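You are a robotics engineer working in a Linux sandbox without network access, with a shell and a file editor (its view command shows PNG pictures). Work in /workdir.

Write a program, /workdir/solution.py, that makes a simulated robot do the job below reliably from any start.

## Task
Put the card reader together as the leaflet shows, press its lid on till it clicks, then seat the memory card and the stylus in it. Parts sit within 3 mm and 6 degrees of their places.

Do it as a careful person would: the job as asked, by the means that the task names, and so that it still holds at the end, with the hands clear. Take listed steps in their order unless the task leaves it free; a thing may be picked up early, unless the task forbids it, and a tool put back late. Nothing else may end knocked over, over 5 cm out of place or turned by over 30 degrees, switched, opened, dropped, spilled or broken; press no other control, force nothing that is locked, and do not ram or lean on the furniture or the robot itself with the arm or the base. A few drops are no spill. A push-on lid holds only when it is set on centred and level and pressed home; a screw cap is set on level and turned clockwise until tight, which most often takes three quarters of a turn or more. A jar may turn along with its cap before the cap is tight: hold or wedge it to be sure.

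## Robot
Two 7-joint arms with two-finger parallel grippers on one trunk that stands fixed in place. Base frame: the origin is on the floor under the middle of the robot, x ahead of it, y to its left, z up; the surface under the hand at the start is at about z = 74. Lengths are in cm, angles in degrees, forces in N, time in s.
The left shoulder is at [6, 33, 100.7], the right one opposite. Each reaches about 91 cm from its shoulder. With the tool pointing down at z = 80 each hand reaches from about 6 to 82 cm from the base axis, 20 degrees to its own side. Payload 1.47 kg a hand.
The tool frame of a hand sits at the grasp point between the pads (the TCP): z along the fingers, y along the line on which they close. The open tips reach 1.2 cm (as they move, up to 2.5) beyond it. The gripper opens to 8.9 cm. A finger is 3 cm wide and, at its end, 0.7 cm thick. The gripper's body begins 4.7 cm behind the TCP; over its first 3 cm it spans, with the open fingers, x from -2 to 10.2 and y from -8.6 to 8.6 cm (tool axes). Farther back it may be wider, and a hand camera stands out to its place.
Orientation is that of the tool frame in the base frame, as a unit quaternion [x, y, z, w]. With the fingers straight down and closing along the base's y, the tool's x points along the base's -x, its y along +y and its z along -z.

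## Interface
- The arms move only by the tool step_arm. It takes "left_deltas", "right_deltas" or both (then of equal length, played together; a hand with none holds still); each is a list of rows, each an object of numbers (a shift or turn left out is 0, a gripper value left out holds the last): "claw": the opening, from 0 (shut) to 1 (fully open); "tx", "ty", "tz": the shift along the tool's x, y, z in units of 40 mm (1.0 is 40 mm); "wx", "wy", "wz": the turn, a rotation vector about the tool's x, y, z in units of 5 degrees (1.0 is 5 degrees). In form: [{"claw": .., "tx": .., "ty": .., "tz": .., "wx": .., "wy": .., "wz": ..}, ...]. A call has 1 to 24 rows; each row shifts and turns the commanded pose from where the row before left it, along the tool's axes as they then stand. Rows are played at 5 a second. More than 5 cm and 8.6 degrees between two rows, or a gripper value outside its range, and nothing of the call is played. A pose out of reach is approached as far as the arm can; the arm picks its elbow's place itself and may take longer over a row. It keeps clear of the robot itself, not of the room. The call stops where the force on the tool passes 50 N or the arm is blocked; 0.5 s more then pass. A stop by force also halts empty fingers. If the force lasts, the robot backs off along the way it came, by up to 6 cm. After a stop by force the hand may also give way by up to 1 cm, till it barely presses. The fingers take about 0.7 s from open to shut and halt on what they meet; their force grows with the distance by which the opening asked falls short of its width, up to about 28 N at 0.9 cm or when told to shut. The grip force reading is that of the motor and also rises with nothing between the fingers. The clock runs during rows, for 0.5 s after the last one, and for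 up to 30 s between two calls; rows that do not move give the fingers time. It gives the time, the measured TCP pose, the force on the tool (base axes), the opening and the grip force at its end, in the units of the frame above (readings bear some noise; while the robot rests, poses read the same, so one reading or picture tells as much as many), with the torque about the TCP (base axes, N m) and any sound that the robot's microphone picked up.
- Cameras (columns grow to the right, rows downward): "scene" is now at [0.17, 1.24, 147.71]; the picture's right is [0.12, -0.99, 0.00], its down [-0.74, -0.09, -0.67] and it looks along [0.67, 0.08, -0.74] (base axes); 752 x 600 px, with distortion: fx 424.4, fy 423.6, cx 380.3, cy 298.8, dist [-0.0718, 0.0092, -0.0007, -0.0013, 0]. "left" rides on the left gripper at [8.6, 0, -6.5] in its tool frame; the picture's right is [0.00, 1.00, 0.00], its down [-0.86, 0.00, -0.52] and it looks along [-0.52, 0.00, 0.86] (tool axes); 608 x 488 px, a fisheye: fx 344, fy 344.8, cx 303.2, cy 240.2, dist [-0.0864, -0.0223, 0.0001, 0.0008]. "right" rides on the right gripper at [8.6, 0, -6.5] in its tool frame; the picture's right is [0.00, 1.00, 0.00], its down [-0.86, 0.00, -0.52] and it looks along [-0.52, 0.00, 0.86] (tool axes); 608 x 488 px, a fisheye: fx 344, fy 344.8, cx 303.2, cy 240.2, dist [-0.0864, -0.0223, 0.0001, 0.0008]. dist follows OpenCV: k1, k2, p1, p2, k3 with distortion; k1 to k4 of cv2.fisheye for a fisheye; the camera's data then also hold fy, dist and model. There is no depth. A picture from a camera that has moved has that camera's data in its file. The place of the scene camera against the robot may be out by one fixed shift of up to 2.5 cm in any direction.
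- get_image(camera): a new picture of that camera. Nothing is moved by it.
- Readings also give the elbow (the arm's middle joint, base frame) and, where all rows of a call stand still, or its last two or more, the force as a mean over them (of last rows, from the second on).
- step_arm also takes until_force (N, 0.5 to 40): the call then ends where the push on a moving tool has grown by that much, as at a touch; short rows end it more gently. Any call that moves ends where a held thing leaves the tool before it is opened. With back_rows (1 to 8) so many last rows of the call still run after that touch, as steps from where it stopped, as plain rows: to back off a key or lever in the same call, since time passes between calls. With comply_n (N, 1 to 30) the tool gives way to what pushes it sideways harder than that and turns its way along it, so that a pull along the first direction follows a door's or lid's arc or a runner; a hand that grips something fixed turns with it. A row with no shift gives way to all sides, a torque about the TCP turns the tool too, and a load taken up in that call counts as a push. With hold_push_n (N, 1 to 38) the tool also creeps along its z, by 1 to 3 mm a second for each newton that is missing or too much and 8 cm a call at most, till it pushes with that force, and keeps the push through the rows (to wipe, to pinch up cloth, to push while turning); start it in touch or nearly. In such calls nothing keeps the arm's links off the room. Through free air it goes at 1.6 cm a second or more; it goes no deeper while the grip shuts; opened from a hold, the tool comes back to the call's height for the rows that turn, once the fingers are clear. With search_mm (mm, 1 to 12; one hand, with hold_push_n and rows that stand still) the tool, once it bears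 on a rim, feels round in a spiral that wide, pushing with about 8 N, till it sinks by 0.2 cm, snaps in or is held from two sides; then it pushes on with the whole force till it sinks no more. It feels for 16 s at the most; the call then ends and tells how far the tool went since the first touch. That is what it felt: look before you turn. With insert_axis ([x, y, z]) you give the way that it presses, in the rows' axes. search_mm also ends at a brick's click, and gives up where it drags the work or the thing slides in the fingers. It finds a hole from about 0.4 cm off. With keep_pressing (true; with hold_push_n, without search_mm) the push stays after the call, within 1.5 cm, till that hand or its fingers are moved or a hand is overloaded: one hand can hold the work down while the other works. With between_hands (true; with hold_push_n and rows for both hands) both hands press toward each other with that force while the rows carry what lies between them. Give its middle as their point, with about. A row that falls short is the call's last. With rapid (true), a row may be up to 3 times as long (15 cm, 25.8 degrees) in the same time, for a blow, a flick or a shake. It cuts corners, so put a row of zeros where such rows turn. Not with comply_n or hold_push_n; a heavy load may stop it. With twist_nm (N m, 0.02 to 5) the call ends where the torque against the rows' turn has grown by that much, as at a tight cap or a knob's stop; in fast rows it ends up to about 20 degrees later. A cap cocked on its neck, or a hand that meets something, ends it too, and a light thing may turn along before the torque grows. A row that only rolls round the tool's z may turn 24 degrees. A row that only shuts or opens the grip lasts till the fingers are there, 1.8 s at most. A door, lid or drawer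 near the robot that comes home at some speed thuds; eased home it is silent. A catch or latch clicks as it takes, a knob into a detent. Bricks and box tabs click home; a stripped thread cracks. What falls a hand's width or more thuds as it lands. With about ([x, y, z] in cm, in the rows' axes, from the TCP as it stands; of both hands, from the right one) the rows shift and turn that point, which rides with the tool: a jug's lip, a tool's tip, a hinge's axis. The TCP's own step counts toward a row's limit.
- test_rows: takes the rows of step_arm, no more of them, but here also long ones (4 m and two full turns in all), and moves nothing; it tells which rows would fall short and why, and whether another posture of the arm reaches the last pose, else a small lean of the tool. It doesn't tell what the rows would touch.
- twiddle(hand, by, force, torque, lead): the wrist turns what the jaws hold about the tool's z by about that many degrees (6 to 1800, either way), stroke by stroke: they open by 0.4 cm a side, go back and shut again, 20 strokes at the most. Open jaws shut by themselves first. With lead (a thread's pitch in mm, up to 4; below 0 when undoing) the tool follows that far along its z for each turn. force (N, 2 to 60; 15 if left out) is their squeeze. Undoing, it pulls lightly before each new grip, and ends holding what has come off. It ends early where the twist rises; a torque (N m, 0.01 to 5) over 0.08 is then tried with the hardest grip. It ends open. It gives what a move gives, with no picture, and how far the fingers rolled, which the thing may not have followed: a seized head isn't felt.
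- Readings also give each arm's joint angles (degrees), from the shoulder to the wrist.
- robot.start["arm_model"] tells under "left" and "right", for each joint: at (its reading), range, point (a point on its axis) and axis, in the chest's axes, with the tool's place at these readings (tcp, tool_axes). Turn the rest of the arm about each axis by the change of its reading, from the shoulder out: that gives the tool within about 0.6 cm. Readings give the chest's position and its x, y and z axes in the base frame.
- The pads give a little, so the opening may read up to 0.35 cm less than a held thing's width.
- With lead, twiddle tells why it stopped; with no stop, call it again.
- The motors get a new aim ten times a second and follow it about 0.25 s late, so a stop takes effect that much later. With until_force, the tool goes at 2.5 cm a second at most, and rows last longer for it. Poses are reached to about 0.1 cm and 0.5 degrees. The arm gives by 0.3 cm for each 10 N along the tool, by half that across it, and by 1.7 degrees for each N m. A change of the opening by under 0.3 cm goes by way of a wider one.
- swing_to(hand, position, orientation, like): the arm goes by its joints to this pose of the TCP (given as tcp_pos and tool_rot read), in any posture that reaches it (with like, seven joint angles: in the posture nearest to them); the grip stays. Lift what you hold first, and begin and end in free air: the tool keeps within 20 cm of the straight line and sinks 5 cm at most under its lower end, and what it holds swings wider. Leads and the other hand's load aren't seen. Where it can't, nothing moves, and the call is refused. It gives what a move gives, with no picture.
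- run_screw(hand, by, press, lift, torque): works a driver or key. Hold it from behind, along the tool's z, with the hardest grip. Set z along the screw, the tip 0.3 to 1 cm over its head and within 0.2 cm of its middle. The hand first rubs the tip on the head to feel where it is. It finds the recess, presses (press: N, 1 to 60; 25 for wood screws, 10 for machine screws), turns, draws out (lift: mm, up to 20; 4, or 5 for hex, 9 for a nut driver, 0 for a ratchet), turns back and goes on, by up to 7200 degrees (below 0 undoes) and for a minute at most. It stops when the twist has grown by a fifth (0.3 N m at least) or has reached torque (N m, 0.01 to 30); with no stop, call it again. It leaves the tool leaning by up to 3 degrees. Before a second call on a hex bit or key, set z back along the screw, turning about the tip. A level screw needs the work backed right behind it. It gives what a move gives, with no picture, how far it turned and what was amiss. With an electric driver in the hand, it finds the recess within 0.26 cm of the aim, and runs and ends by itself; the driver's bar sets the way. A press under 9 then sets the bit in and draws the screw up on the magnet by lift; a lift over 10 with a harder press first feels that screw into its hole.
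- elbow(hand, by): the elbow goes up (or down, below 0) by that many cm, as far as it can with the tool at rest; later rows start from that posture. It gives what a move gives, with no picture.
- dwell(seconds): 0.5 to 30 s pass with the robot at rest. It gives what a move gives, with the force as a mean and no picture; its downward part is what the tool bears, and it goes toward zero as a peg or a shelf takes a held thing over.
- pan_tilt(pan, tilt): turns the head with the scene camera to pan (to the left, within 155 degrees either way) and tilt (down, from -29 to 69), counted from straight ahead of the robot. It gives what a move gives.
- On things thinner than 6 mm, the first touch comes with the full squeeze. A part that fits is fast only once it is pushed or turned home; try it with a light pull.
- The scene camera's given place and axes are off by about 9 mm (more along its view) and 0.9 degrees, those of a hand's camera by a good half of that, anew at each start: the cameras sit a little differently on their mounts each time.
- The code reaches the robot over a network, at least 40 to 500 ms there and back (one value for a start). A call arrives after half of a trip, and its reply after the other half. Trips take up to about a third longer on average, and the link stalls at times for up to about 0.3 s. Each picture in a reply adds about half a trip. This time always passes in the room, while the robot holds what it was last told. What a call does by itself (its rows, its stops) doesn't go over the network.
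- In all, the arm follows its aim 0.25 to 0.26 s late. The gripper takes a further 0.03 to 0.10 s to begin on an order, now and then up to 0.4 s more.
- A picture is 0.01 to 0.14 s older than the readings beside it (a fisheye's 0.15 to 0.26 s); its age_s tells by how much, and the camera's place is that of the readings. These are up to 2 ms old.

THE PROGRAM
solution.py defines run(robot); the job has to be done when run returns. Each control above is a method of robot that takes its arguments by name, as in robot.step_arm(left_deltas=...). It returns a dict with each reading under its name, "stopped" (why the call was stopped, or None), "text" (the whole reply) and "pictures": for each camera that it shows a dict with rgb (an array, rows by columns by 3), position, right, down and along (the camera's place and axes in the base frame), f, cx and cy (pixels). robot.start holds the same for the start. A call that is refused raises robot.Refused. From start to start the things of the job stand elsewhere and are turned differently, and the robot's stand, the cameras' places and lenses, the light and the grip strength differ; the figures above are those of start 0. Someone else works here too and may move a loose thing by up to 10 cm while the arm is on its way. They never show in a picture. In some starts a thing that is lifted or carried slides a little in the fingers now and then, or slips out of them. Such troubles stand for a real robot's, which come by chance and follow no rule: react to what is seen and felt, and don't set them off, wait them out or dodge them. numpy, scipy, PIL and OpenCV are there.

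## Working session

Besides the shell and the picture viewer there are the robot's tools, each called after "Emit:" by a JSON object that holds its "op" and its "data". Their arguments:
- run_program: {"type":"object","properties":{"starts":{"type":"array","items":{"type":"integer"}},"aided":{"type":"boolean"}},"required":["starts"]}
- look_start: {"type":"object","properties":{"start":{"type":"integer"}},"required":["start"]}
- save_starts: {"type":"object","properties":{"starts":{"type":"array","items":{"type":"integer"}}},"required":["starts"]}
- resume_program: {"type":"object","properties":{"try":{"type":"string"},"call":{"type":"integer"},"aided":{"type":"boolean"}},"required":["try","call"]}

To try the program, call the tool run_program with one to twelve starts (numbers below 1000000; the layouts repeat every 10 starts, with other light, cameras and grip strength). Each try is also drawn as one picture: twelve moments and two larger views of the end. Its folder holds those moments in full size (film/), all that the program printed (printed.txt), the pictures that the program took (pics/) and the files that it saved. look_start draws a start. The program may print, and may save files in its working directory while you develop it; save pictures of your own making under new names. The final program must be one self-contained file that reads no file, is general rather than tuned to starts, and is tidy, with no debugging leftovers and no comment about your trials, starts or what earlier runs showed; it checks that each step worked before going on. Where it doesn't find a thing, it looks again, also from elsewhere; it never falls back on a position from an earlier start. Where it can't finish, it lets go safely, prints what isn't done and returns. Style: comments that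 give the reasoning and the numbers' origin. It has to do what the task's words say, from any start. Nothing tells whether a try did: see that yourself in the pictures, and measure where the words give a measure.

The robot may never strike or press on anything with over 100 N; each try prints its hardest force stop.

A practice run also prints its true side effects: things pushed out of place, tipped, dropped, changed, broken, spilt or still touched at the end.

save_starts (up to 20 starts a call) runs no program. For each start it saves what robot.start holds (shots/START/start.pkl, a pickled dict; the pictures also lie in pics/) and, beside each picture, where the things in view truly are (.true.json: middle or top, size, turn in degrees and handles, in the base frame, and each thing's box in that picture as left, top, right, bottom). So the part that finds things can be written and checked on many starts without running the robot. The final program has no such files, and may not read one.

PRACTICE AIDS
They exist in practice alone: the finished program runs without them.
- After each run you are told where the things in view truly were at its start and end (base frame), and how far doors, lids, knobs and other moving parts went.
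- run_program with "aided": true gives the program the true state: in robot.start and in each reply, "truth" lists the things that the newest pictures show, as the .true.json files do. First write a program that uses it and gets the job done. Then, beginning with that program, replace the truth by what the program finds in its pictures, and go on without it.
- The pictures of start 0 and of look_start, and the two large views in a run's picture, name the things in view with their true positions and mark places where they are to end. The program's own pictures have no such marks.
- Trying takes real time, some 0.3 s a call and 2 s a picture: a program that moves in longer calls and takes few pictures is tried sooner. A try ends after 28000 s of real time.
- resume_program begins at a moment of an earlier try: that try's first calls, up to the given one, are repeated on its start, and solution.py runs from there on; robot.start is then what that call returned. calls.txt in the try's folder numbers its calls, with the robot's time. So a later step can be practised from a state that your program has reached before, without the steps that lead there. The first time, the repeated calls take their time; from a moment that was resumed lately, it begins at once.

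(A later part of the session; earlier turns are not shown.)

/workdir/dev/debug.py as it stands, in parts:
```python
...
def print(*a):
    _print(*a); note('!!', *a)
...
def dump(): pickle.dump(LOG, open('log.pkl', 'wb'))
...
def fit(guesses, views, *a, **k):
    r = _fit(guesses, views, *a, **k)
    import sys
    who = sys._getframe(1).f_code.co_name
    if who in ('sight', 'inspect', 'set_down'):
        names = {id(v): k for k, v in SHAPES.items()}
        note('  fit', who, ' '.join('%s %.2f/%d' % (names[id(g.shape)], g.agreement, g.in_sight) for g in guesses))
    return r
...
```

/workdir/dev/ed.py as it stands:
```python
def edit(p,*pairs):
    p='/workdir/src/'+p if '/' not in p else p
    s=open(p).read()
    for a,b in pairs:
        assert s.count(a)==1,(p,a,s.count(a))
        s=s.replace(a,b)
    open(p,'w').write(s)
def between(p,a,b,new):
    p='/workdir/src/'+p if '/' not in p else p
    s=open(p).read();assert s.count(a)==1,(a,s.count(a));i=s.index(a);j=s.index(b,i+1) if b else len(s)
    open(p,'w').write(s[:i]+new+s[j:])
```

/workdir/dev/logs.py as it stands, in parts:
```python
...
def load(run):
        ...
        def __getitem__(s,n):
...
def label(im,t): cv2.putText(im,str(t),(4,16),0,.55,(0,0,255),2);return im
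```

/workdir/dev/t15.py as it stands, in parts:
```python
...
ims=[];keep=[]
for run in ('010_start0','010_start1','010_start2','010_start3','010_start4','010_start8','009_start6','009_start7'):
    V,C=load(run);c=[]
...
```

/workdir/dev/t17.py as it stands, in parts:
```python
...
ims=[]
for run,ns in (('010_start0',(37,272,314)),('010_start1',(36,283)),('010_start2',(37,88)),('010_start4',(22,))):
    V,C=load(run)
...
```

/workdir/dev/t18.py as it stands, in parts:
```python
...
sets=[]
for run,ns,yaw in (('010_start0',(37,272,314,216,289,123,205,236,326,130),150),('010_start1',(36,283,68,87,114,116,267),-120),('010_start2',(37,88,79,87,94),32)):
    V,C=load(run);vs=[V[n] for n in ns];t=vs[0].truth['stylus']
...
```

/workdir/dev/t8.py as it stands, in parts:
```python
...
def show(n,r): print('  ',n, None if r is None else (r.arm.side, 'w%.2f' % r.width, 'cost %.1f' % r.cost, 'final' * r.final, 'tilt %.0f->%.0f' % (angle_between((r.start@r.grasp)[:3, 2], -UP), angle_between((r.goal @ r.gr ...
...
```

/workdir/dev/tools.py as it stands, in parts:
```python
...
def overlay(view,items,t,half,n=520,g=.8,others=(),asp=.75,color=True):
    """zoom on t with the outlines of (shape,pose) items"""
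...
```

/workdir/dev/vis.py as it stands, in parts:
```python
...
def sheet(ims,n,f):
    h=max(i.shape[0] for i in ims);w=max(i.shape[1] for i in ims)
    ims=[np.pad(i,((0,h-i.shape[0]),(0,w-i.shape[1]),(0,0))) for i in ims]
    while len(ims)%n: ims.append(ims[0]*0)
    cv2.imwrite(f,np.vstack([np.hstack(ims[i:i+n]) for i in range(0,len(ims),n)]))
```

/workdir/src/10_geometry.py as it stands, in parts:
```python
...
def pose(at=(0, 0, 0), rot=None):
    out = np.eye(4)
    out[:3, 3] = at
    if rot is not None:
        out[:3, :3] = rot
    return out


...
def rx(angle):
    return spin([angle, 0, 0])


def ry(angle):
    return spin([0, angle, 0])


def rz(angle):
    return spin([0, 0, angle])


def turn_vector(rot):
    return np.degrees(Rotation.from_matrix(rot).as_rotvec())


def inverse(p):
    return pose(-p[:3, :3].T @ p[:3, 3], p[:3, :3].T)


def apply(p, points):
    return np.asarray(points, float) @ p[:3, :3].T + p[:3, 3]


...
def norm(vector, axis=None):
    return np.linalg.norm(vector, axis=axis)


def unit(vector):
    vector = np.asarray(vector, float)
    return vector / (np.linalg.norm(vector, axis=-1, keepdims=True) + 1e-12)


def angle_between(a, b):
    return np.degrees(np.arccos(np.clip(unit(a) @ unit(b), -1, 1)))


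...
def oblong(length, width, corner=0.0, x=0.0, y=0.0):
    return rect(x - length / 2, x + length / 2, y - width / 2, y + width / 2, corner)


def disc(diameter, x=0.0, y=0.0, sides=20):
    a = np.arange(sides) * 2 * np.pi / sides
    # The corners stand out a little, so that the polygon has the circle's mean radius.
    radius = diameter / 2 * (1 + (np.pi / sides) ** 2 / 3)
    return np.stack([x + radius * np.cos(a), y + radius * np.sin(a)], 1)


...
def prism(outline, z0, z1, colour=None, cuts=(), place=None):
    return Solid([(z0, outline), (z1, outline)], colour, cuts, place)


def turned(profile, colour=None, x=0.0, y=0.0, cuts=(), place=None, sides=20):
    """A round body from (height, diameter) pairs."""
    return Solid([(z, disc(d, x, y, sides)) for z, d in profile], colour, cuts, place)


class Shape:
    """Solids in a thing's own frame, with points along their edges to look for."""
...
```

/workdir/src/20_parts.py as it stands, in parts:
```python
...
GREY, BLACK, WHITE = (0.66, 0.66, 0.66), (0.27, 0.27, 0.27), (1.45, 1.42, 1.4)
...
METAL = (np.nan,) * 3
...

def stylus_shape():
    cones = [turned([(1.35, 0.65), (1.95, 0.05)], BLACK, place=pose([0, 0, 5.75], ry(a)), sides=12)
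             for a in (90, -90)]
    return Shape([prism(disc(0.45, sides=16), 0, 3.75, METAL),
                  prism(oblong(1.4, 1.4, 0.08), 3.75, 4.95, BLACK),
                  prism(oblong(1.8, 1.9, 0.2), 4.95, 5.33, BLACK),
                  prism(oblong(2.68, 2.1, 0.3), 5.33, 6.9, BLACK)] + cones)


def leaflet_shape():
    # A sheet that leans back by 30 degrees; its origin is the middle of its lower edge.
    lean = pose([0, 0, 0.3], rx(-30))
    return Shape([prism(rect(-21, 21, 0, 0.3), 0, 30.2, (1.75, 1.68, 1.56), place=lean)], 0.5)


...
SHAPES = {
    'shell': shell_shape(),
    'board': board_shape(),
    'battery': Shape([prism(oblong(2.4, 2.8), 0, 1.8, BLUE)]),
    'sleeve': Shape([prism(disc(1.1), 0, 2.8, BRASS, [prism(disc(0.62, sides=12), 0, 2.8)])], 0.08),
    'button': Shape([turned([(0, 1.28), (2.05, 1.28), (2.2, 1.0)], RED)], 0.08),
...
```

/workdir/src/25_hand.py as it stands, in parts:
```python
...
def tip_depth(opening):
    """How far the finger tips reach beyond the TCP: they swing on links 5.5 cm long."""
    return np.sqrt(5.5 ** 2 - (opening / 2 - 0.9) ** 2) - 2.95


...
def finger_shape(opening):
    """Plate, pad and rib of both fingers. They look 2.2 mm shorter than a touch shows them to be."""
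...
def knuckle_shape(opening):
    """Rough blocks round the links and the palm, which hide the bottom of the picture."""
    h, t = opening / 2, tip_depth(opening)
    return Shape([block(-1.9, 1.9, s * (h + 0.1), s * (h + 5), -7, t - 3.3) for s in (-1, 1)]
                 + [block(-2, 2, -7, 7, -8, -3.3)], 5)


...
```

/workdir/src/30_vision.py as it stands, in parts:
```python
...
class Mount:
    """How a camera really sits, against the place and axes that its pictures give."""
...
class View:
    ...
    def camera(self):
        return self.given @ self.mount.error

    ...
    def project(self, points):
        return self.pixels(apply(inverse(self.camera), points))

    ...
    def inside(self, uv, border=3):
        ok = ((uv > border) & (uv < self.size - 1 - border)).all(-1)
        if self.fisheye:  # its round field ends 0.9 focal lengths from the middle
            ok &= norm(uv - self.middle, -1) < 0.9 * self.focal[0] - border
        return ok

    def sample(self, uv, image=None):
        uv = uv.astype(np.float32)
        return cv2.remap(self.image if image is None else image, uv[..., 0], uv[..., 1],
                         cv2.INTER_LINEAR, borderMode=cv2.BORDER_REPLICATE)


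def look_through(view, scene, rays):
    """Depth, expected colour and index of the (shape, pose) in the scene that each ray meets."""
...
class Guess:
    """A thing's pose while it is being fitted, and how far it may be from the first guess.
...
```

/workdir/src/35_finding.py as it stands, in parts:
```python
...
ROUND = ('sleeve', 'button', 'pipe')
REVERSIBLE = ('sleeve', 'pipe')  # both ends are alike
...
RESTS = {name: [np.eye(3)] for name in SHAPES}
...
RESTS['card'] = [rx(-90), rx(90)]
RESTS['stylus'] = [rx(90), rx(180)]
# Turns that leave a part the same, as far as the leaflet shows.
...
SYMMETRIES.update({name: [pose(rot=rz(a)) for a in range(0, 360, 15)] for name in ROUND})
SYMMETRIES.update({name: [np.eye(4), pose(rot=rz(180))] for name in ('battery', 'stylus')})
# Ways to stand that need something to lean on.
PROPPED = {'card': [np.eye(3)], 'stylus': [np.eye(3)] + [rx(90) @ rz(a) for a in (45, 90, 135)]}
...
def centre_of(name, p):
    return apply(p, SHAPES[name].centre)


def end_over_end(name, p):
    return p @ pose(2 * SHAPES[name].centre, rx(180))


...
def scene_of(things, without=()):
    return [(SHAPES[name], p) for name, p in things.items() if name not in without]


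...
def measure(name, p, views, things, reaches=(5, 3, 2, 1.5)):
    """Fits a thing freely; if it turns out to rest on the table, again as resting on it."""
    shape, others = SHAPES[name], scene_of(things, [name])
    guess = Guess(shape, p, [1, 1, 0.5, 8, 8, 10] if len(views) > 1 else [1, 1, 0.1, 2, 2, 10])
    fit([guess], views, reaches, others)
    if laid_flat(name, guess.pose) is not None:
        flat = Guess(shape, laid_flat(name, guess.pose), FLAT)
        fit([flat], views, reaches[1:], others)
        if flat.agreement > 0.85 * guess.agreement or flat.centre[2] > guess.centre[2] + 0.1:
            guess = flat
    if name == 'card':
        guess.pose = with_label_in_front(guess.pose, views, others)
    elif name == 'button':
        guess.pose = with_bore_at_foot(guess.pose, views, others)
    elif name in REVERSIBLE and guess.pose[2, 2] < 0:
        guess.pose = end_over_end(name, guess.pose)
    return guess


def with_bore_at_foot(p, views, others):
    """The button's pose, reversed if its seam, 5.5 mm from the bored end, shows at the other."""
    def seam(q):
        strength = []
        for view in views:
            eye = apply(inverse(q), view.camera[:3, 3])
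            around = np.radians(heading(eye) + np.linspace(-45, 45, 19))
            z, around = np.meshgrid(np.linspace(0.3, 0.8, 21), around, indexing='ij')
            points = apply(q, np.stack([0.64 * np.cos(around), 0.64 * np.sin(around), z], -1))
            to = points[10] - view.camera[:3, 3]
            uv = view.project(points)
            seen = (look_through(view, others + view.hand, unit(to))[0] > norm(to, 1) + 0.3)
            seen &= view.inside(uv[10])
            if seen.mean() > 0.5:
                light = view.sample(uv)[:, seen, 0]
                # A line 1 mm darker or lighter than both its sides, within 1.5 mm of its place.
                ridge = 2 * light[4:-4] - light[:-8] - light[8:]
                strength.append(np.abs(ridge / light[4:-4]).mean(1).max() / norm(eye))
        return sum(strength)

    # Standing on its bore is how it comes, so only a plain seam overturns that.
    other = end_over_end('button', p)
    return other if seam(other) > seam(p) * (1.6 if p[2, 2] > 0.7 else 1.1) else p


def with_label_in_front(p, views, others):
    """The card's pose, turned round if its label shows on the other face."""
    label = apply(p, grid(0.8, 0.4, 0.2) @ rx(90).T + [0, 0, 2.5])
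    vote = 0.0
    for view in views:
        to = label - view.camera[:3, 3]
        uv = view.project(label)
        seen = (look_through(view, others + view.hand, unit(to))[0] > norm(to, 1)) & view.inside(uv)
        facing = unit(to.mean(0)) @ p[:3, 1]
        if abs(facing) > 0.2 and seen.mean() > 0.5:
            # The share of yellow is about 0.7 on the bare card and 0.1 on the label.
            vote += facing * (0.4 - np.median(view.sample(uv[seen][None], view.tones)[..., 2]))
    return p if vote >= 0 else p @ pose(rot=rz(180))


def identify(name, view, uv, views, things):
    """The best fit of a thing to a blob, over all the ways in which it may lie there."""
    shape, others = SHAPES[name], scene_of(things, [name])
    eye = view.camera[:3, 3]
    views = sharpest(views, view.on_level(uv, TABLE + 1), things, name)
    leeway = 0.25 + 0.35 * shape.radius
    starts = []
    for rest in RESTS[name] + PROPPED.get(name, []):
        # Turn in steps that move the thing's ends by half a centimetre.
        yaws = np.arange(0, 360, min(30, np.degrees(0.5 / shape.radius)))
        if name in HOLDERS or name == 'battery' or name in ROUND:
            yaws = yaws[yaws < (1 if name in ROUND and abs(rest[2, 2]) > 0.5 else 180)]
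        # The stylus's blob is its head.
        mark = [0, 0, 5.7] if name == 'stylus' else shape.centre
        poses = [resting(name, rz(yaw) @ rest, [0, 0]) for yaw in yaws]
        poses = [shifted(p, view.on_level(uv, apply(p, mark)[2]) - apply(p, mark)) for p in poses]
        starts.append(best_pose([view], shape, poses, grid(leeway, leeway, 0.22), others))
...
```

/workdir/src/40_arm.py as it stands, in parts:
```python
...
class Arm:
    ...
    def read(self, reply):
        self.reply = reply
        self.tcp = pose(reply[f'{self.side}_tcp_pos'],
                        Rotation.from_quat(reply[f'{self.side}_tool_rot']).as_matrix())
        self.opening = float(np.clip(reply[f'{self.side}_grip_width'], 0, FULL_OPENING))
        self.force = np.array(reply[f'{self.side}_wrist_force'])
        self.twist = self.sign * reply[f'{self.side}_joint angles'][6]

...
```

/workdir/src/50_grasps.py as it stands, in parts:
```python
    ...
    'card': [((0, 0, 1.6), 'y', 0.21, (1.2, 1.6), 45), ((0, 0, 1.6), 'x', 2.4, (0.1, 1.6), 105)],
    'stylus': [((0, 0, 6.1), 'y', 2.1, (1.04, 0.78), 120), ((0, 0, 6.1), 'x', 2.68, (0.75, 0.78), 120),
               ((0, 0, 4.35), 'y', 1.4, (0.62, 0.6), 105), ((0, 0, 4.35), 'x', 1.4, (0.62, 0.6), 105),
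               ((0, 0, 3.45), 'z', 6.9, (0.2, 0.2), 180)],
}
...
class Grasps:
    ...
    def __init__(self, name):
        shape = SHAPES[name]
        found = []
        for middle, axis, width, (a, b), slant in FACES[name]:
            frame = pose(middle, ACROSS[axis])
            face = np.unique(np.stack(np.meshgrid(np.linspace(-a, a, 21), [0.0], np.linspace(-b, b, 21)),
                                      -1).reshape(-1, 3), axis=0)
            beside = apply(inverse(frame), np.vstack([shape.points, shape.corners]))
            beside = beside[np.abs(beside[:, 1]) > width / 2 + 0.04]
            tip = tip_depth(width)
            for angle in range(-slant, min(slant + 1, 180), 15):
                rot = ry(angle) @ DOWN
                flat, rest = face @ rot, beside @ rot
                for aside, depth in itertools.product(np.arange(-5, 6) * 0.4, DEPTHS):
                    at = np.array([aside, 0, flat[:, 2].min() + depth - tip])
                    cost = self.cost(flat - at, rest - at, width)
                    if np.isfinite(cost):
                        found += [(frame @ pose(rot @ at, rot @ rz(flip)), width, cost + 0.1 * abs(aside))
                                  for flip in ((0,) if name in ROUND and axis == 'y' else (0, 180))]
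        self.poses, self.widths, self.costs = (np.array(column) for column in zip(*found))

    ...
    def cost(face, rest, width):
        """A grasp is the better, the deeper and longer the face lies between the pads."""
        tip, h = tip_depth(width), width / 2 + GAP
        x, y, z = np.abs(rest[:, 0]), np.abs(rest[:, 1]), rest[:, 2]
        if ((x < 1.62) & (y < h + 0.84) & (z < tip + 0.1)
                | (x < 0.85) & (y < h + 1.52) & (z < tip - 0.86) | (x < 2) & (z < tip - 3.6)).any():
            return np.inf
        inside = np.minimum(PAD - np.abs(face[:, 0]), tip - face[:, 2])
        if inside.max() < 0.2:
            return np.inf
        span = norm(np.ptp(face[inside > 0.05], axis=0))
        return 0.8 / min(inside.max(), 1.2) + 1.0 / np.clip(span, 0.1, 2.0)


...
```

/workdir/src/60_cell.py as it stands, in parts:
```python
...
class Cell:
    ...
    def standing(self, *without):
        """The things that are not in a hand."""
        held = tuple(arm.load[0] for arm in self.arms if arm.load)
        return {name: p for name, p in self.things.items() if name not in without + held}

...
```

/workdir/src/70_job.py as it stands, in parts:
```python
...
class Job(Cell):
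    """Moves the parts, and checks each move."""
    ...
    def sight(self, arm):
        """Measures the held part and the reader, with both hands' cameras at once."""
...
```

View /tmp/a.png

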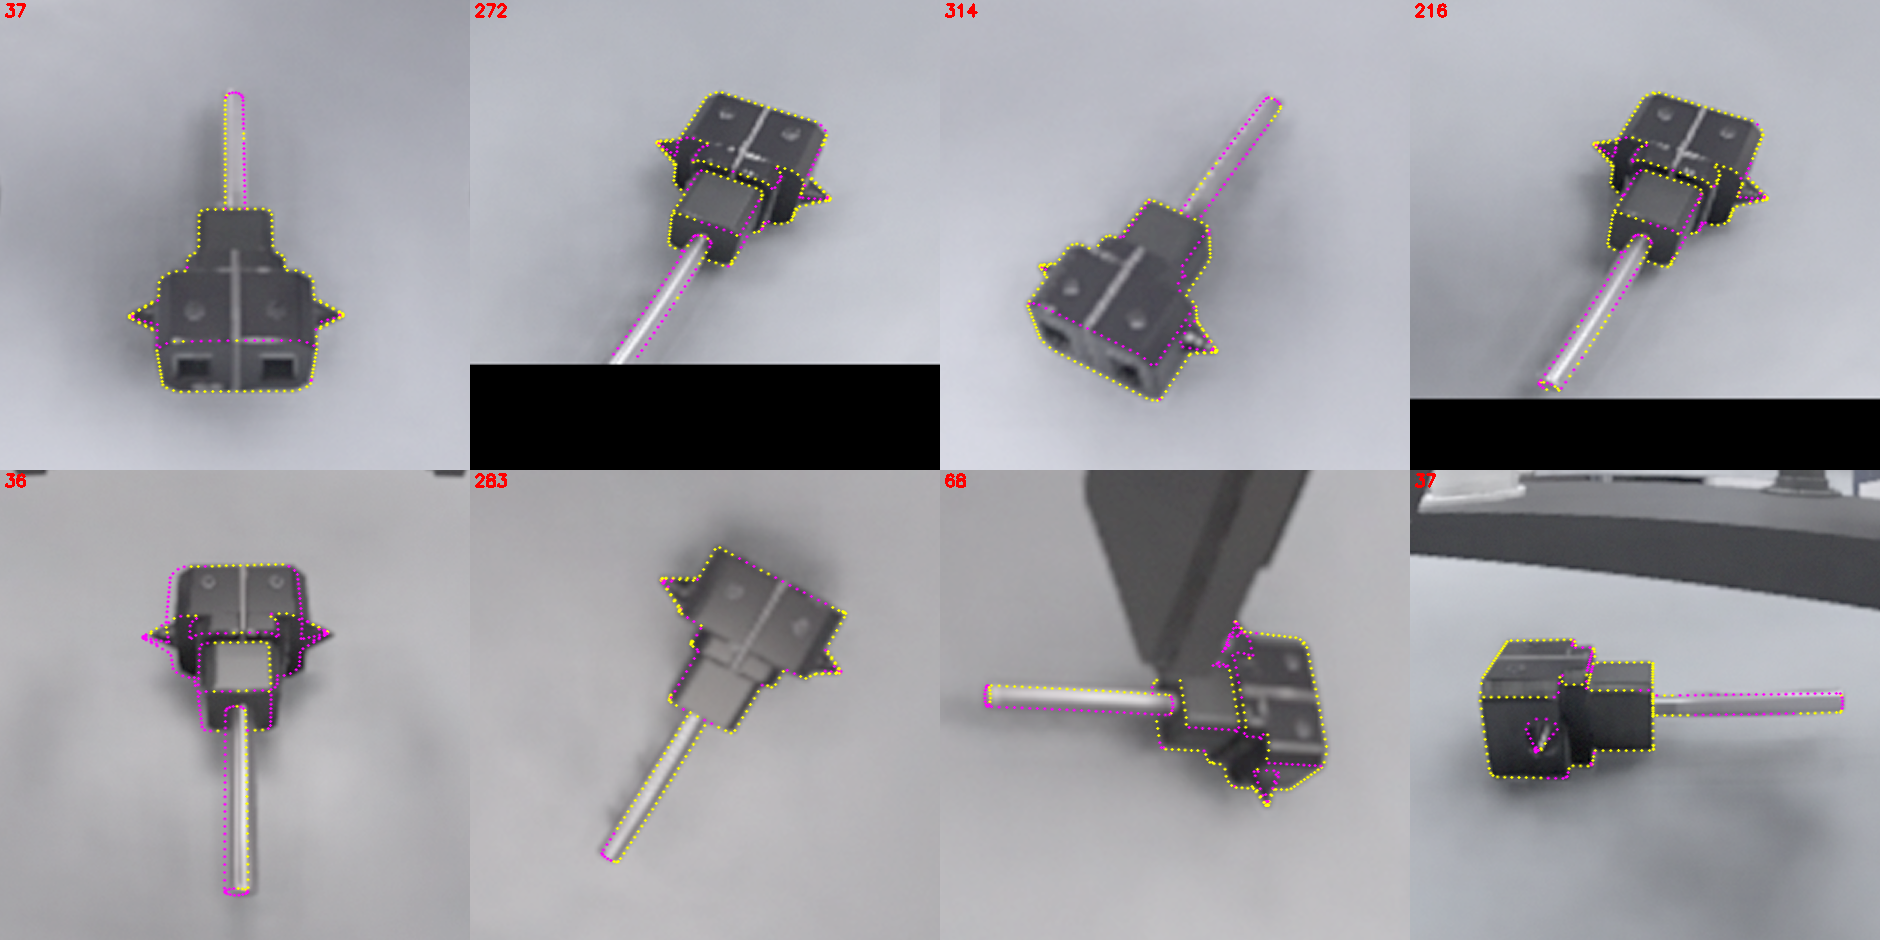

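```bash
cd /workdir/dev; cat ed.py; cat > e1.py <<'E'
from ed import *
between('20_parts.py','def stylus_shape():','def leaflet_shape','''def stylus_shape():
    cones = [turned([(1.37, 0.7), (1.96, 0.05)], BLACK, place=pose([0, 0, 5.79], ry(a)), sides=12)
             for a in (90, -90)]
    return Shape([prism(disc(0.46, sides=16), 0, 3.82, METAL),
                  prism(oblong(1.37, 1.37, 0.08), 3.82, 5.01, BLACK),
                  prism(oblong(1.75, 1.94, 0.18), 5.01, 5.46, BLACK),
                  prism(oblong(2.75, 2.01, 0.25), 5.46, 6.9, BLACK)] + cones)


''')
edit('50_grasps.py',
("""    'stylus': [((0, 0, 6.1), 'y', 2.1, (1.04, 0.78), 120), ((0, 0, 6.1), 'x', 2.68, (0.75, 0.78), 120),
               ((0, 0, 4.35), 'y', 1.4, (0.62, 0.6), 105), ((0, 0, 4.35), 'x', 1.4, (0.62, 0.6), 105),
               ((0, 0, 3.45), 'z', 6.9, (0.2, 0.2), 180)],""",
"""    'stylus': [((0, 0, 6.18), 'y', 2.05, (1.12, 0.72), 120), ((0, 0, 6.18), 'x', 2.75, (0.75, 0.72), 120),
               ((0, 0, 4.42), 'y', 1.37, (0.6, 0.6), 105), ((0, 0, 4.42), 'x', 1.37, (0.6, 0.6), 105),
               ((0, 0, 3.45), 'z', 6.9, (0.2, 0.2), 180)],"""),
("(z < tip + 0.1)\n","(z < tip + 0.2)\n"),
("""                    cost = self.cost(flat - at, rest - at, width)
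""","""                    cost = self.cost(flat - at, rest - at, width)
                    if name in ROUND:  # the other hand's camera must see some of it under the fingers
                        cost += 1.2 * max(1.3 - (flat[:, 2].max() - at[2] - tip), 0) * (axis == 'y')
"""))
edit('35_finding.py',
("SYMMETRIES.update({name: [np.eye(4), pose(rot=rz(180))] for name in ('battery', 'stylus')})","SYMMETRIES['battery'] = [np.eye(4), pose(rot=rz(180))]"),
("RESTS['stylus'] = [rx(90), rx(180)]","RESTS['stylus'] = [rx(90), rx(180), rx(-90)]"),
("""    if name == 'card':
        guess.pose = with_label_in_front(guess.pose, views, others)
    elif name == 'button':
        guess.pose = with_bore_at_foot(guess.pose, views, others)
    elif name in REVERSIBLE and guess.pose[2, 2] < 0:
        guess.pose = end_over_end(name, guess.pose)
    return guess
""","""    guess.pose = right_way_round(name, guess.pose, views, others)
    return guess


def right_way_round(name, p, views, others):
    \"\"\"Of two poses with the same outline, the one that the marks on the part bear out.\"\"\"
    if name in REVERSIBLE:
        return p if p[2, 2] >= 0 else end_over_end(name, p)
    test = {'button': with_bore_at_foot, 'card': with_label_in_front, 'stylus': with_screws_behind}
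    return test[name](p, views, others) if name in test else p


def in_plain_sight(view, points, others):
    \"\"\"Which of these points nothing hides from a view, apart from the thing that they are on.\"\"\"
    to = points - view.camera[:3, 3]
    clear = look_through(view, others + view.hand, unit(to))[0] > norm(to, 1)
    return clear & view.inside(view.project(points))


def with_screws_behind(p, views, others):
    \"\"\"The stylus's pose, turned round if the two screws in its head show on the other face.\"\"\"
    x, z = np.meshgrid(np.linspace(-1, 1, 41), np.linspace(5.75, 6.75, 21))
    screws = np.hypot(np.abs(x) - 0.7, z - 6.45) < 0.24
    vote = 0.0
    for view, side in itertools.product(views, (1, -1)):
        face = apply(p, np.stack([x, np.full_like(x, side), z], -1))
        to = view.camera[:3, 3] - face[10, 20]
        facing = side * unit(to) @ p[:3, 1]
        if facing > 0.6 and norm(to) < 27 and in_plain_sight(view, face[::5, ::5].reshape(-1, 3), others).all():
            light = np.log(view.sample(view.project(face)).mean(-1) + 0.05)
            light -= np.median(light, 0)  # takes out the seam, which runs up the face
            marks = (cv2.GaussianBlur(light, (0, 0), 1) - cv2.GaussianBlur(light, (0, 0), 4)) ** 2
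            plain = marks[(np.abs(np.abs(x) - 0.65) < 0.27) & (z < 6.1)].mean()
            # Screws stand out against the rest of the face by a factor of 2 to 6, grain by up to 1.3.
            vote += side * facing * (0.5 * np.log(marks[screws].mean() / (plain + 1e-4)) - np.log(1.5))
    return p if vote > -0.15 else p @ pose(rot=rz(180))
"""),
("""        to = label - view.camera[:3, 3]
        uv = view.project(label)
        seen = (look_through(view, others + view.hand, unit(to))[0] > norm(to, 1)) & view.inside(uv)
        facing = unit(to.mean(0)) @ p[:3, 1]
""","""        uv, seen = view.project(label), in_plain_sight(view, label, others)
        facing = unit(label.mean(0) - view.camera[:3, 3]) @ p[:3, 1]
"""),
("""    for rest in RESTS[name] + PROPPED.get(name, []):
""","""    # The stylus lying on its back has the outline of one lying on its front.
    for rest in RESTS[name][:2 if name == 'stylus' else None] + PROPPED.get(name, []):
"""))
E
python e1.py; cd ..; cat > dev/t16.py <<'E'
from logs import *
import inspect
src=open('/workdir/src/35_finding.py').read();src=src[src.index('def with_screws_behind'):src.index('def with_bore')]
exec(src.replace('return p if vote > -0.15 else p @ pose(rot=rz(180))','return vote'))
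for run in ('010_start0','010_start1','010_start2','010_start3','010_start4','010_start8','009_start6'):
    V,C=load(run);out=[]
    for n in sorted(V):
        if n<=20 or n>330: continue
        e=dict.__getitem__(V,n)
        th,ld,g=e[2],e[3],e[1]['given']
        if 'stylus' not in th or ld and ld[0]=='stylus': continue
        P=th['stylus']
        if P[2,1]<-.5: P=P@pose(rot=rz(180))
        q=apply(P,[0,0,6.2]);to=q-g[:3,3];f=-unit(to)@P[:3,1]
        if angle_between(to,g[:3,2])<42 and abs(f)>.5 and norm(to)<28:
            v=V[n];others=scene_of(th,['stylus'])
            gs=Guess(SHAPES['stylus'],P,[.3,.3,.3,3,3,3]);fit([gs],[v],(6,4,2,1.5),others);P=gs.pose
            r=with_screws_behind(P,[v],others)
            if r: out.append('%d(f%.1f d%.0f ag%.2f):%.2f'%(n,f,norm(to),gs.agreement,r))
    print(run,*out)
E
OMP_NUM_THREADS=1 python dev/t16.py
```

```text
def edit(p,*pairs):
    p='/workdir/src/'+p if '/' not in p else p
    s=open(p).read()
    for a,b in pairs:
        assert s.count(a)==1,(p,a,s.count(a))
        s=s.replace(a,b)
    open(p,'w').write(s)
def between(p,a,b,new):
    p='/workdir/src/'+p if '/' not in p else p
    s=open(p).read();assert s.count(a)==1,(a,s.count(a));i=s.index(a);j=s.index(b,i+1) if b else len(s)
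    open(p,'w').write(s[:i]+new+s[j:])
010_start0 23(f1.0 d16 ag0.60):-0.07 25(f0.9 d17 ag0.51):0.66 37(f0.9 d17 ag0.83):0.57 130(f0.8 d17 ag0.58):1.04 216(f0.7 d18 ag0.61):0.90 223(f0.7 d18 ag0.60):0.87 248(f0.7 d18 ag0.65):0.88 255(f0.7 d18 ag0.62):0.88 272(f0.8 d17 ag0.58):0.96 289(f0.7 d19 ag0.74):0.83 314(f0.9 d21 ag0.59):1.21 326(f0.9 d24 ag0.81):0.95
010_start1 23(f0.7 d15 ag0.61):-0.45 25(f0.7 d14 ag0.67):0.61 36(f0.7 d13 ag0.55):0.29 68(f0.8 d23 ag0.68):0.72 87(f0.9 d21 ag0.72):0.40 267(f0.8 d27 ag0.81):0.13 283(f1.0 d19 ag0.70):0.12 322(f1.0 d19 ag0.70):0.21
010_start2 88(f0.7 d19 ag0.77):0.30 95(f0.7 d19 ag0.77):0.30
010_start3 72(f-0.9 d25 ag0.84):0.57 81(f-0.9 d25 ag0.83):0.57
010_start4 22(f1.0 d13 ag0.73):-0.32 24(f0.8 d15 ag0.63):0.83
010_start8 160(f0.9 d20 ag0.51):0.88 162(f1.0 d21 ag0.56):0.76 299(f0.9 d24 ag0.59):1.13 313(f0.7 d20 ag0.80):0.50
009_start6 87(f0.9 d17 ag0.71):0.35 98(f0.9 d22 ag0.66):0.90 100(f1.0 d22 ag0.66):-0.03 102(f0.9 d16 ag0.68):-0.37 104(f0.8 d19 ag0.79):0.86 155(f0.9 d23 ag0.77):0.52 223(f0.7 d21 ag0.73):0.51 236(f1.0 d22 ag0.71):1.05
```

```bash
cd /workdir/dev; cat > e1.py <<'E'
from ed import *
edit('35_finding.py',
("""            plain = marks[(np.abs(np.abs(x) - 0.65) < 0.27) & (z < 6.1)].mean()
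            # Screws stand out against the rest of the face by a factor of 2 to 6, grain by up to 1.3.
            vote += side * facing * (0.5 * np.log(marks[screws].mean() / (plain + 1e-4)) - np.log(1.5))
""","""            # Screws stand out against the rest of the face by a factor of 3 to 9, grain by under 2.
            ratio = np.sqrt(marks[screws].mean() / (np.median(marks) + 1e-4))
            vote += side * facing * np.log(ratio / 2.1)
"""))
E
python e1.py; cd ..; OMP_NUM_THREADS=1 python dev/t16.py
```

```text
010_start0 23(f1.0 d16 ag0.60):0.25 25(f0.9 d17 ag0.51):0.67 37(f0.9 d17 ag0.83):0.71 130(f0.8 d17 ag0.58):0.70 216(f0.7 d18 ag0.61):0.70 223(f0.7 d18 ag0.60):0.63 248(f0.7 d18 ag0.65):0.57 255(f0.7 d18 ag0.62):0.53 272(f0.8 d17 ag0.58):0.73 289(f0.7 d19 ag0.74):0.68 314(f0.9 d21 ag0.59):0.86 326(f0.9 d24 ag0.81):0.80
010_start1 23(f0.7 d15 ag0.61):-0.04 25(f0.7 d14 ag0.67):0.39 36(f0.7 d13 ag0.55):0.21 68(f0.8 d23 ag0.68):0.54 87(f0.9 d21 ag0.72):0.59 267(f0.8 d27 ag0.81):0.01 283(f1.0 d19 ag0.70):0.29 322(f1.0 d19 ag0.70):0.24
010_start2 88(f0.7 d19 ag0.77):0.32 95(f0.7 d19 ag0.77):0.34
010_start3 72(f-0.9 d25 ag0.84):0.58 81(f-0.9 d25 ag0.83):0.63
010_start4 22(f1.0 d13 ag0.73):-0.04 24(f0.8 d15 ag0.63):0.64
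010_start8 160(f0.9 d20 ag0.51):0.58 162(f1.0 d21 ag0.56):0.58 299(f0.9 d24 ag0.59):1.00 313(f0.7 d20 ag0.80):0.29
009_start6 87(f0.9 d17 ag0.71):0.63 98(f0.9 d22 ag0.66):0.73 100(f1.0 d22 ag0.66):0.41 102(f0.9 d16 ag0.68):-0.23 104(f0.8 d19 ag0.79):0.54 155(f0.9 d23 ag0.77):0.31 223(f0.7 d21 ag0.73):0.46 236(f1.0 d22 ag0.71):0.56
```

```bash
cd /workdir/dev; cat > e1.py <<'E'
from ed import *
edit('35_finding.py',("return p if vote > -0.15 else","return p if vote > -0.3 else"))
E
python e1.py; cat > t19.py <<'E'
from logs import *
import os
def cases():
    if os.path.exists('/tmp/held.pkl'): return pickle.load(open('/tmp/held.pkl','rb'))
    out=[]
    for run in sys.argv[2:]:
        V,C=load(run)
        for n in sorted(V):
            e=dict.__getitem__(V,n)
            if isinstance(e,View) or not e[3] or n+1 not in V or n>330: continue
            a,b=V[n],V[n+1]
            if b.side==a.side or e[3][0]=='lid' and 'lid' in str([k for k in out if k[0]==run][-1:]): continue
            t=a.truth.get(e[3][0])
            for v in (a,b): v.hand=[(float(np.abs(s.corners[:,1]).max()),p) for s,p in v.hand[::2]];v.tones=v.image=None
            out.append((run,n,e[3],a,b,t))
    pickle.dump(out,open('/tmp/held.pkl','wb'));return out
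def ready(v):
    v=copy.copy(v);h=[]
    for y,p in v.hand: o=round(2*(y-1.42),2);h+=[(finger_shape(o),p),(knuckle_shape(o),p)]
    v.hand=h;H,W=v.rgb.shape[:2];v.show(v.rgb/np.maximum(np.median(v.rgb[H//12:H*5//8:3,W//6:W*5//6:3],axis=(0,1)),20));return v
rng=np.random.default_rng(0)
class A: pass
tot=[]
for run,n,(name,ih),a,b,t in cases():
    a,b=ready(a),ready(b);res=[];t0=time.time()
    for k in range(int(sys.argv[1])):
        w={'board':.78,'battery':2.8,'sleeve':1.1,'button':1.28,'pipe':.98,'lid':5.6,'card':.21,'stylus':2.05}[name]
        job=Job.__new__(Job);arm=A();arm.width=w;job.arms=[arm];job.things={k_:p.copy() for k_,p in a.things.items()};job.seated=list(a.seated);job.lost=set()
        piv=pose([0,0,tip_depth(w)-.6]);ang=rng.uniform(0,2*np.pi);r=rng.uniform(.2,.6)
        d=np.eye(4) if k==0 else piv@pose([r*np.cos(ang),0,r*np.sin(ang)],ry(rng.normal()*6*(name!='lid')))@inverse(piv)
        arm.load=(name,d@ih);arm.tcp=a.tool
        bb=copy.copy(b);bb.hand=b.hand+a.hand;bb.mount=Mount(b.mount.error,.15,.2);job.both_views=lambda arm:[a,bb]
        try: job.sight(arm)
        except Trouble as e: res.append('   trouble   ');tot.append((k,9,9));continue
        e=inverse(a.tool@ih)@a.tool@arm.load[1];ft=10*(a.tool@ih)[:3,:3]@e[:3,3]@a.tool[:3,:3];tl=turn_vector(e[:3,:3])
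        if k==0: ref=ft
        res.append('%5.1f %4.1f %4.1f %4.1f°|'%(*ft,norm(tl[:2])));tot.append((k,norm((ft-ref*(k>0))[:2]),norm(tl[:2])))
    print(run[-1],n,name.ljust(7),*res,'%.1fs'%((time.time()-t0)/len(res)),flush=True)
tot=np.array(tot)
for m in (tot[:,0]==0,tot[:,0]>0):
    if m.any(): print('foot mm pct50/80/95',np.percentile(tot[m,1],[50,80,95]),'tilt',np.percentile(tot[m,2],[50,80,95]))
E
cd ..; OMP_NUM_THREADS=1 python dev/t19.py 4 010_start0 010_start1 010_start2 010_start3 010_start8
```

```text
0 88 board     0.1  0.1  0.4  0.1°|   0.2  0.1  0.4  0.2°|   0.1  0.1  0.5  0.2°|   0.1  0.1  0.5  0.1°| 0.7s
0 113 battery   2.4 -0.1 -0.4  9.2°|   0.3  0.1 -0.4  2.9°|   0.4  0.0 -0.4  2.6°|   2.2 -0.0 -0.3  8.5°| 0.7s
0 139 sleeve    0.9 -0.2  0.4  0.7°|   1.0 -0.2  0.4  0.6°|   1.0 -0.2  0.4  0.5°|   0.9 -0.2  0.3  0.8°| 0.7s
0 162 button    0.9 -0.0  0.6  1.2°|   0.9 -0.0  0.5  0.8°|   0.8 -0.0  0.2  1.9°|   0.8 -0.0  0.6  1.2°| 0.8s
0 186 pipe      3.3  0.2 -0.4 25.6°|   2.2  0.3  0.1 14.7°|  -0.1  0.4 -0.0  4.1°|   0.4  0.4  0.2  2.1°| 0.7s
0 215 pipe      0.1  0.0  0.5  3.6°|  -0.1  0.1  0.1  0.1°|   0.7 -0.2  0.5  9.8°|  -0.1  0.2  0.3  0.7°| 0.7s
0 247 button   -0.6 -0.3  0.6  4.6°|   0.1 -0.3  0.8  2.4°|  -0.5 -0.3  0.7  4.0°|  -0.6 -0.3  0.5  5.0°| 0.8s
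0 271 lid      -1.4  0.4  0.1  0.4°|  -1.4  0.4  0.1  0.4°|  -1.4  0.4  0.1  0.4°|  -1.4  0.4  0.1  0.4°| 0.9s
1 102 board    -0.4  0.1 -0.1  0.5°|  -0.5  0.1 -0.1  0.6°|  -0.4  0.1 -0.1  0.5°|  -0.4  0.1 -0.1  0.5°| 0.7s
1 125 battery  -1.6  0.2  0.2  2.7°|  -2.0  0.1  0.8  2.0°|  -2.1  0.1  0.8  2.3°|  -2.0  0.1  0.9  1.4°| 0.7s
1 148 sleeve   -0.9  0.4 -0.9  1.3°|  -0.9  0.4 -0.9  1.4°|  -1.0  0.3 -1.2  2.3°|  -0.9  0.4 -0.9  1.3°| 0.7s
1 171 button    0.1  0.3  0.3  2.8°|   0.1  0.3  0.3  2.3°|   0.0  0.3  0.1  3.7°|   0.1  0.3  0.2  3.0°| 0.8s
1 194 pipe      0.5  0.4  0.8  3.5°|   2.8 -0.0 -0.6 25.6°|  -0.7  0.4  0.1  3.4°|  -3.0  0.3 -3.8  1.8°| 0.8s
1 220 lid      -0.7  0.1 -0.2  0.2°|  -0.7  0.1 -0.2  0.2°|  -0.7  0.1 -0.2  0.2°|  -0.7  0.1 -0.2  0.2°| 1.0s
2 87 board    -0.7  0.4 -0.5  0.3°|  -0.7  0.4 -0.5  0.3°|  -0.8  0.4 -0.5  0.4°|  -0.7  0.4 -0.6  0.3°| 0.9s
2 123 battery  -0.9  0.5 -0.6  2.1°|  -4.0  0.2  0.9 17.1°|   0.5  0.7 -0.5  0.9°|  -1.1  0.3 -0.7  2.7°| 1.1s
3 49 board     0.8  0.6 -1.0  0.1°|   0.8  0.6 -1.0  0.2°|   0.8  0.6 -1.0  0.1°|   0.8  0.6 -1.0  0.1°| 0.9s
3 71 battery  -1.2  0.6  1.0  8.0°|  -2.8  0.6  1.5  1.6°|  -1.2  0.6  1.0  8.3°|  -1.0  0.5  0.8  8.8°| 0.8s
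3 96 sleeve   -1.0  0.7 -1.0  2.1°|  -1.0  0.7 -1.0  2.0°|  -1.0  0.7 -1.0  2.2°|  -1.0  0.7 -1.0  2.1°| 0.7s
3 120 button   -0.3  0.6  0.1  0.4°|  -0.2  0.6  0.2  0.9°|   2.2  0.7 -0.6 18.0°|   0.4  0.7  0.0  5.7°| 0.7s
3 143 pipe     -1.7  0.1  0.5  0.7°|  -1.7  0.1  0.4  0.7°|  -1.7  0.1  0.6  1.1°|  -1.7  0.1  0.7  1.7°| 0.8s
3 165 lid      -1.3  0.6  0.6  0.2°|  -1.3  0.6  0.6  0.2°|  -1.3  0.6  0.6  0.2°|  -1.3  0.6  0.6  0.2°| 1.0s
8 70 board    -0.9  0.0 -0.8  0.2°|  -1.0 -0.0 -0.7  0.2°|  -1.0 -0.0 -0.7  0.2°|  -0.9  0.0 -0.8  0.2°| 1.0s
8 94 battery  -0.2 -0.1 -0.7  0.6°|  -0.2 -0.1 -0.7  1.0°|   2.3  0.1 -1.2 13.1°|   1.8 -0.0 -0.8 11.6°| 0.8s
8 117 sleeve   -1.1  0.2 -1.0  1.7°|  -1.1  0.2 -1.0  1.7°|  -1.1  0.2 -1.1  1.9°|  -1.1  0.2 -1.0  1.7°| 0.7s
8 142 button    0.1 -0.1 -0.2  0.9°|   0.0 -0.1 -0.2  1.0°|  -3.5  0.6 -0.9 12.1°|  -0.1 -0.0 -0.4  1.0°| 0.9s
8 149 button   -0.0  0.1 -0.6  3.0°|   0.2 -0.0 -0.2  0.2°|   0.3 -0.0 -0.3  0.2°|   0.2 -0.0 -0.2  0.2°| 0.7s
8 208 pipe      0.1 -0.3 -0.2  4.0°|   0.4 -0.1 -0.1  3.1°|  -2.1 -0.2 -3.7  3.4°|   0.1 -0.3 -0.2  4.2°| 0.6s
8 243 lid       1.2  0.2  0.2  0.2°|   1.2  0.2  0.2  0.2°|   1.2  0.2  0.2  0.2°|   1.2  0.2  0.2  0.2°| 0.9s
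foot mm pct50/80/95 [0.926 1.386 2.125] tilt [1.225 3.517 8.724]
foot mm pct50/80/95 [0.047 0.66  2.763] tilt [ 1.206  3.395 12.816]
```

```bash
cd /workdir/dev; cat > t20.py <<'E'
import sys;sys.argv+=[]
src=open('/workdir/dev/t19.py').read();exec(src[:src.index('tot=[]')])
want=[tuple(x.split(':')) for x in sys.argv[1].split(',')];ims=[]
for run,n,(name,ih),a,b,t in cases():
    if (run[-1],str(n)) not in want: continue
    a,b=ready(a),ready(b)
    w={'board':.78,'battery':2.8,'sleeve':1.1,'button':1.28,'pipe':.98,'lid':5.6,'card':.21,'stylus':2.05}[name]
    job=Job.__new__(Job);arm=A();arm.width=w;job.arms=[arm];job.things={k_:p.copy() for k_,p in a.things.items()};job.seated=list(a.seated);job.lost=set()
    arm.load=(name,ih);arm.tcp=a.tool;b.hand=b.hand+a.hand;b.mount=Mount(b.mount.error,.15,.2);job.both_views=lambda arm:[a,b]
    try: job.sight(arm)
    except Trouble as e: print(e)
    p=a.tool@arm.load[1];c=centre_of(name,a.tool@ih)
    for v in (a,b):
        ims.append(label(overlay(v,[],c,2.4,n=450,g=.7),n));ims.append(overlay(v,[(SHAPES[name],p)],c,2.4,n=450,g=.7,others=scene_of(job.standing())))
sheet(ims,4,'/tmp/a.png')
E
cd ..; OMP_NUM_THREADS=1 python dev/t20.py 0:113,3:71,0:186,0:247
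```

```text
(no output)
```

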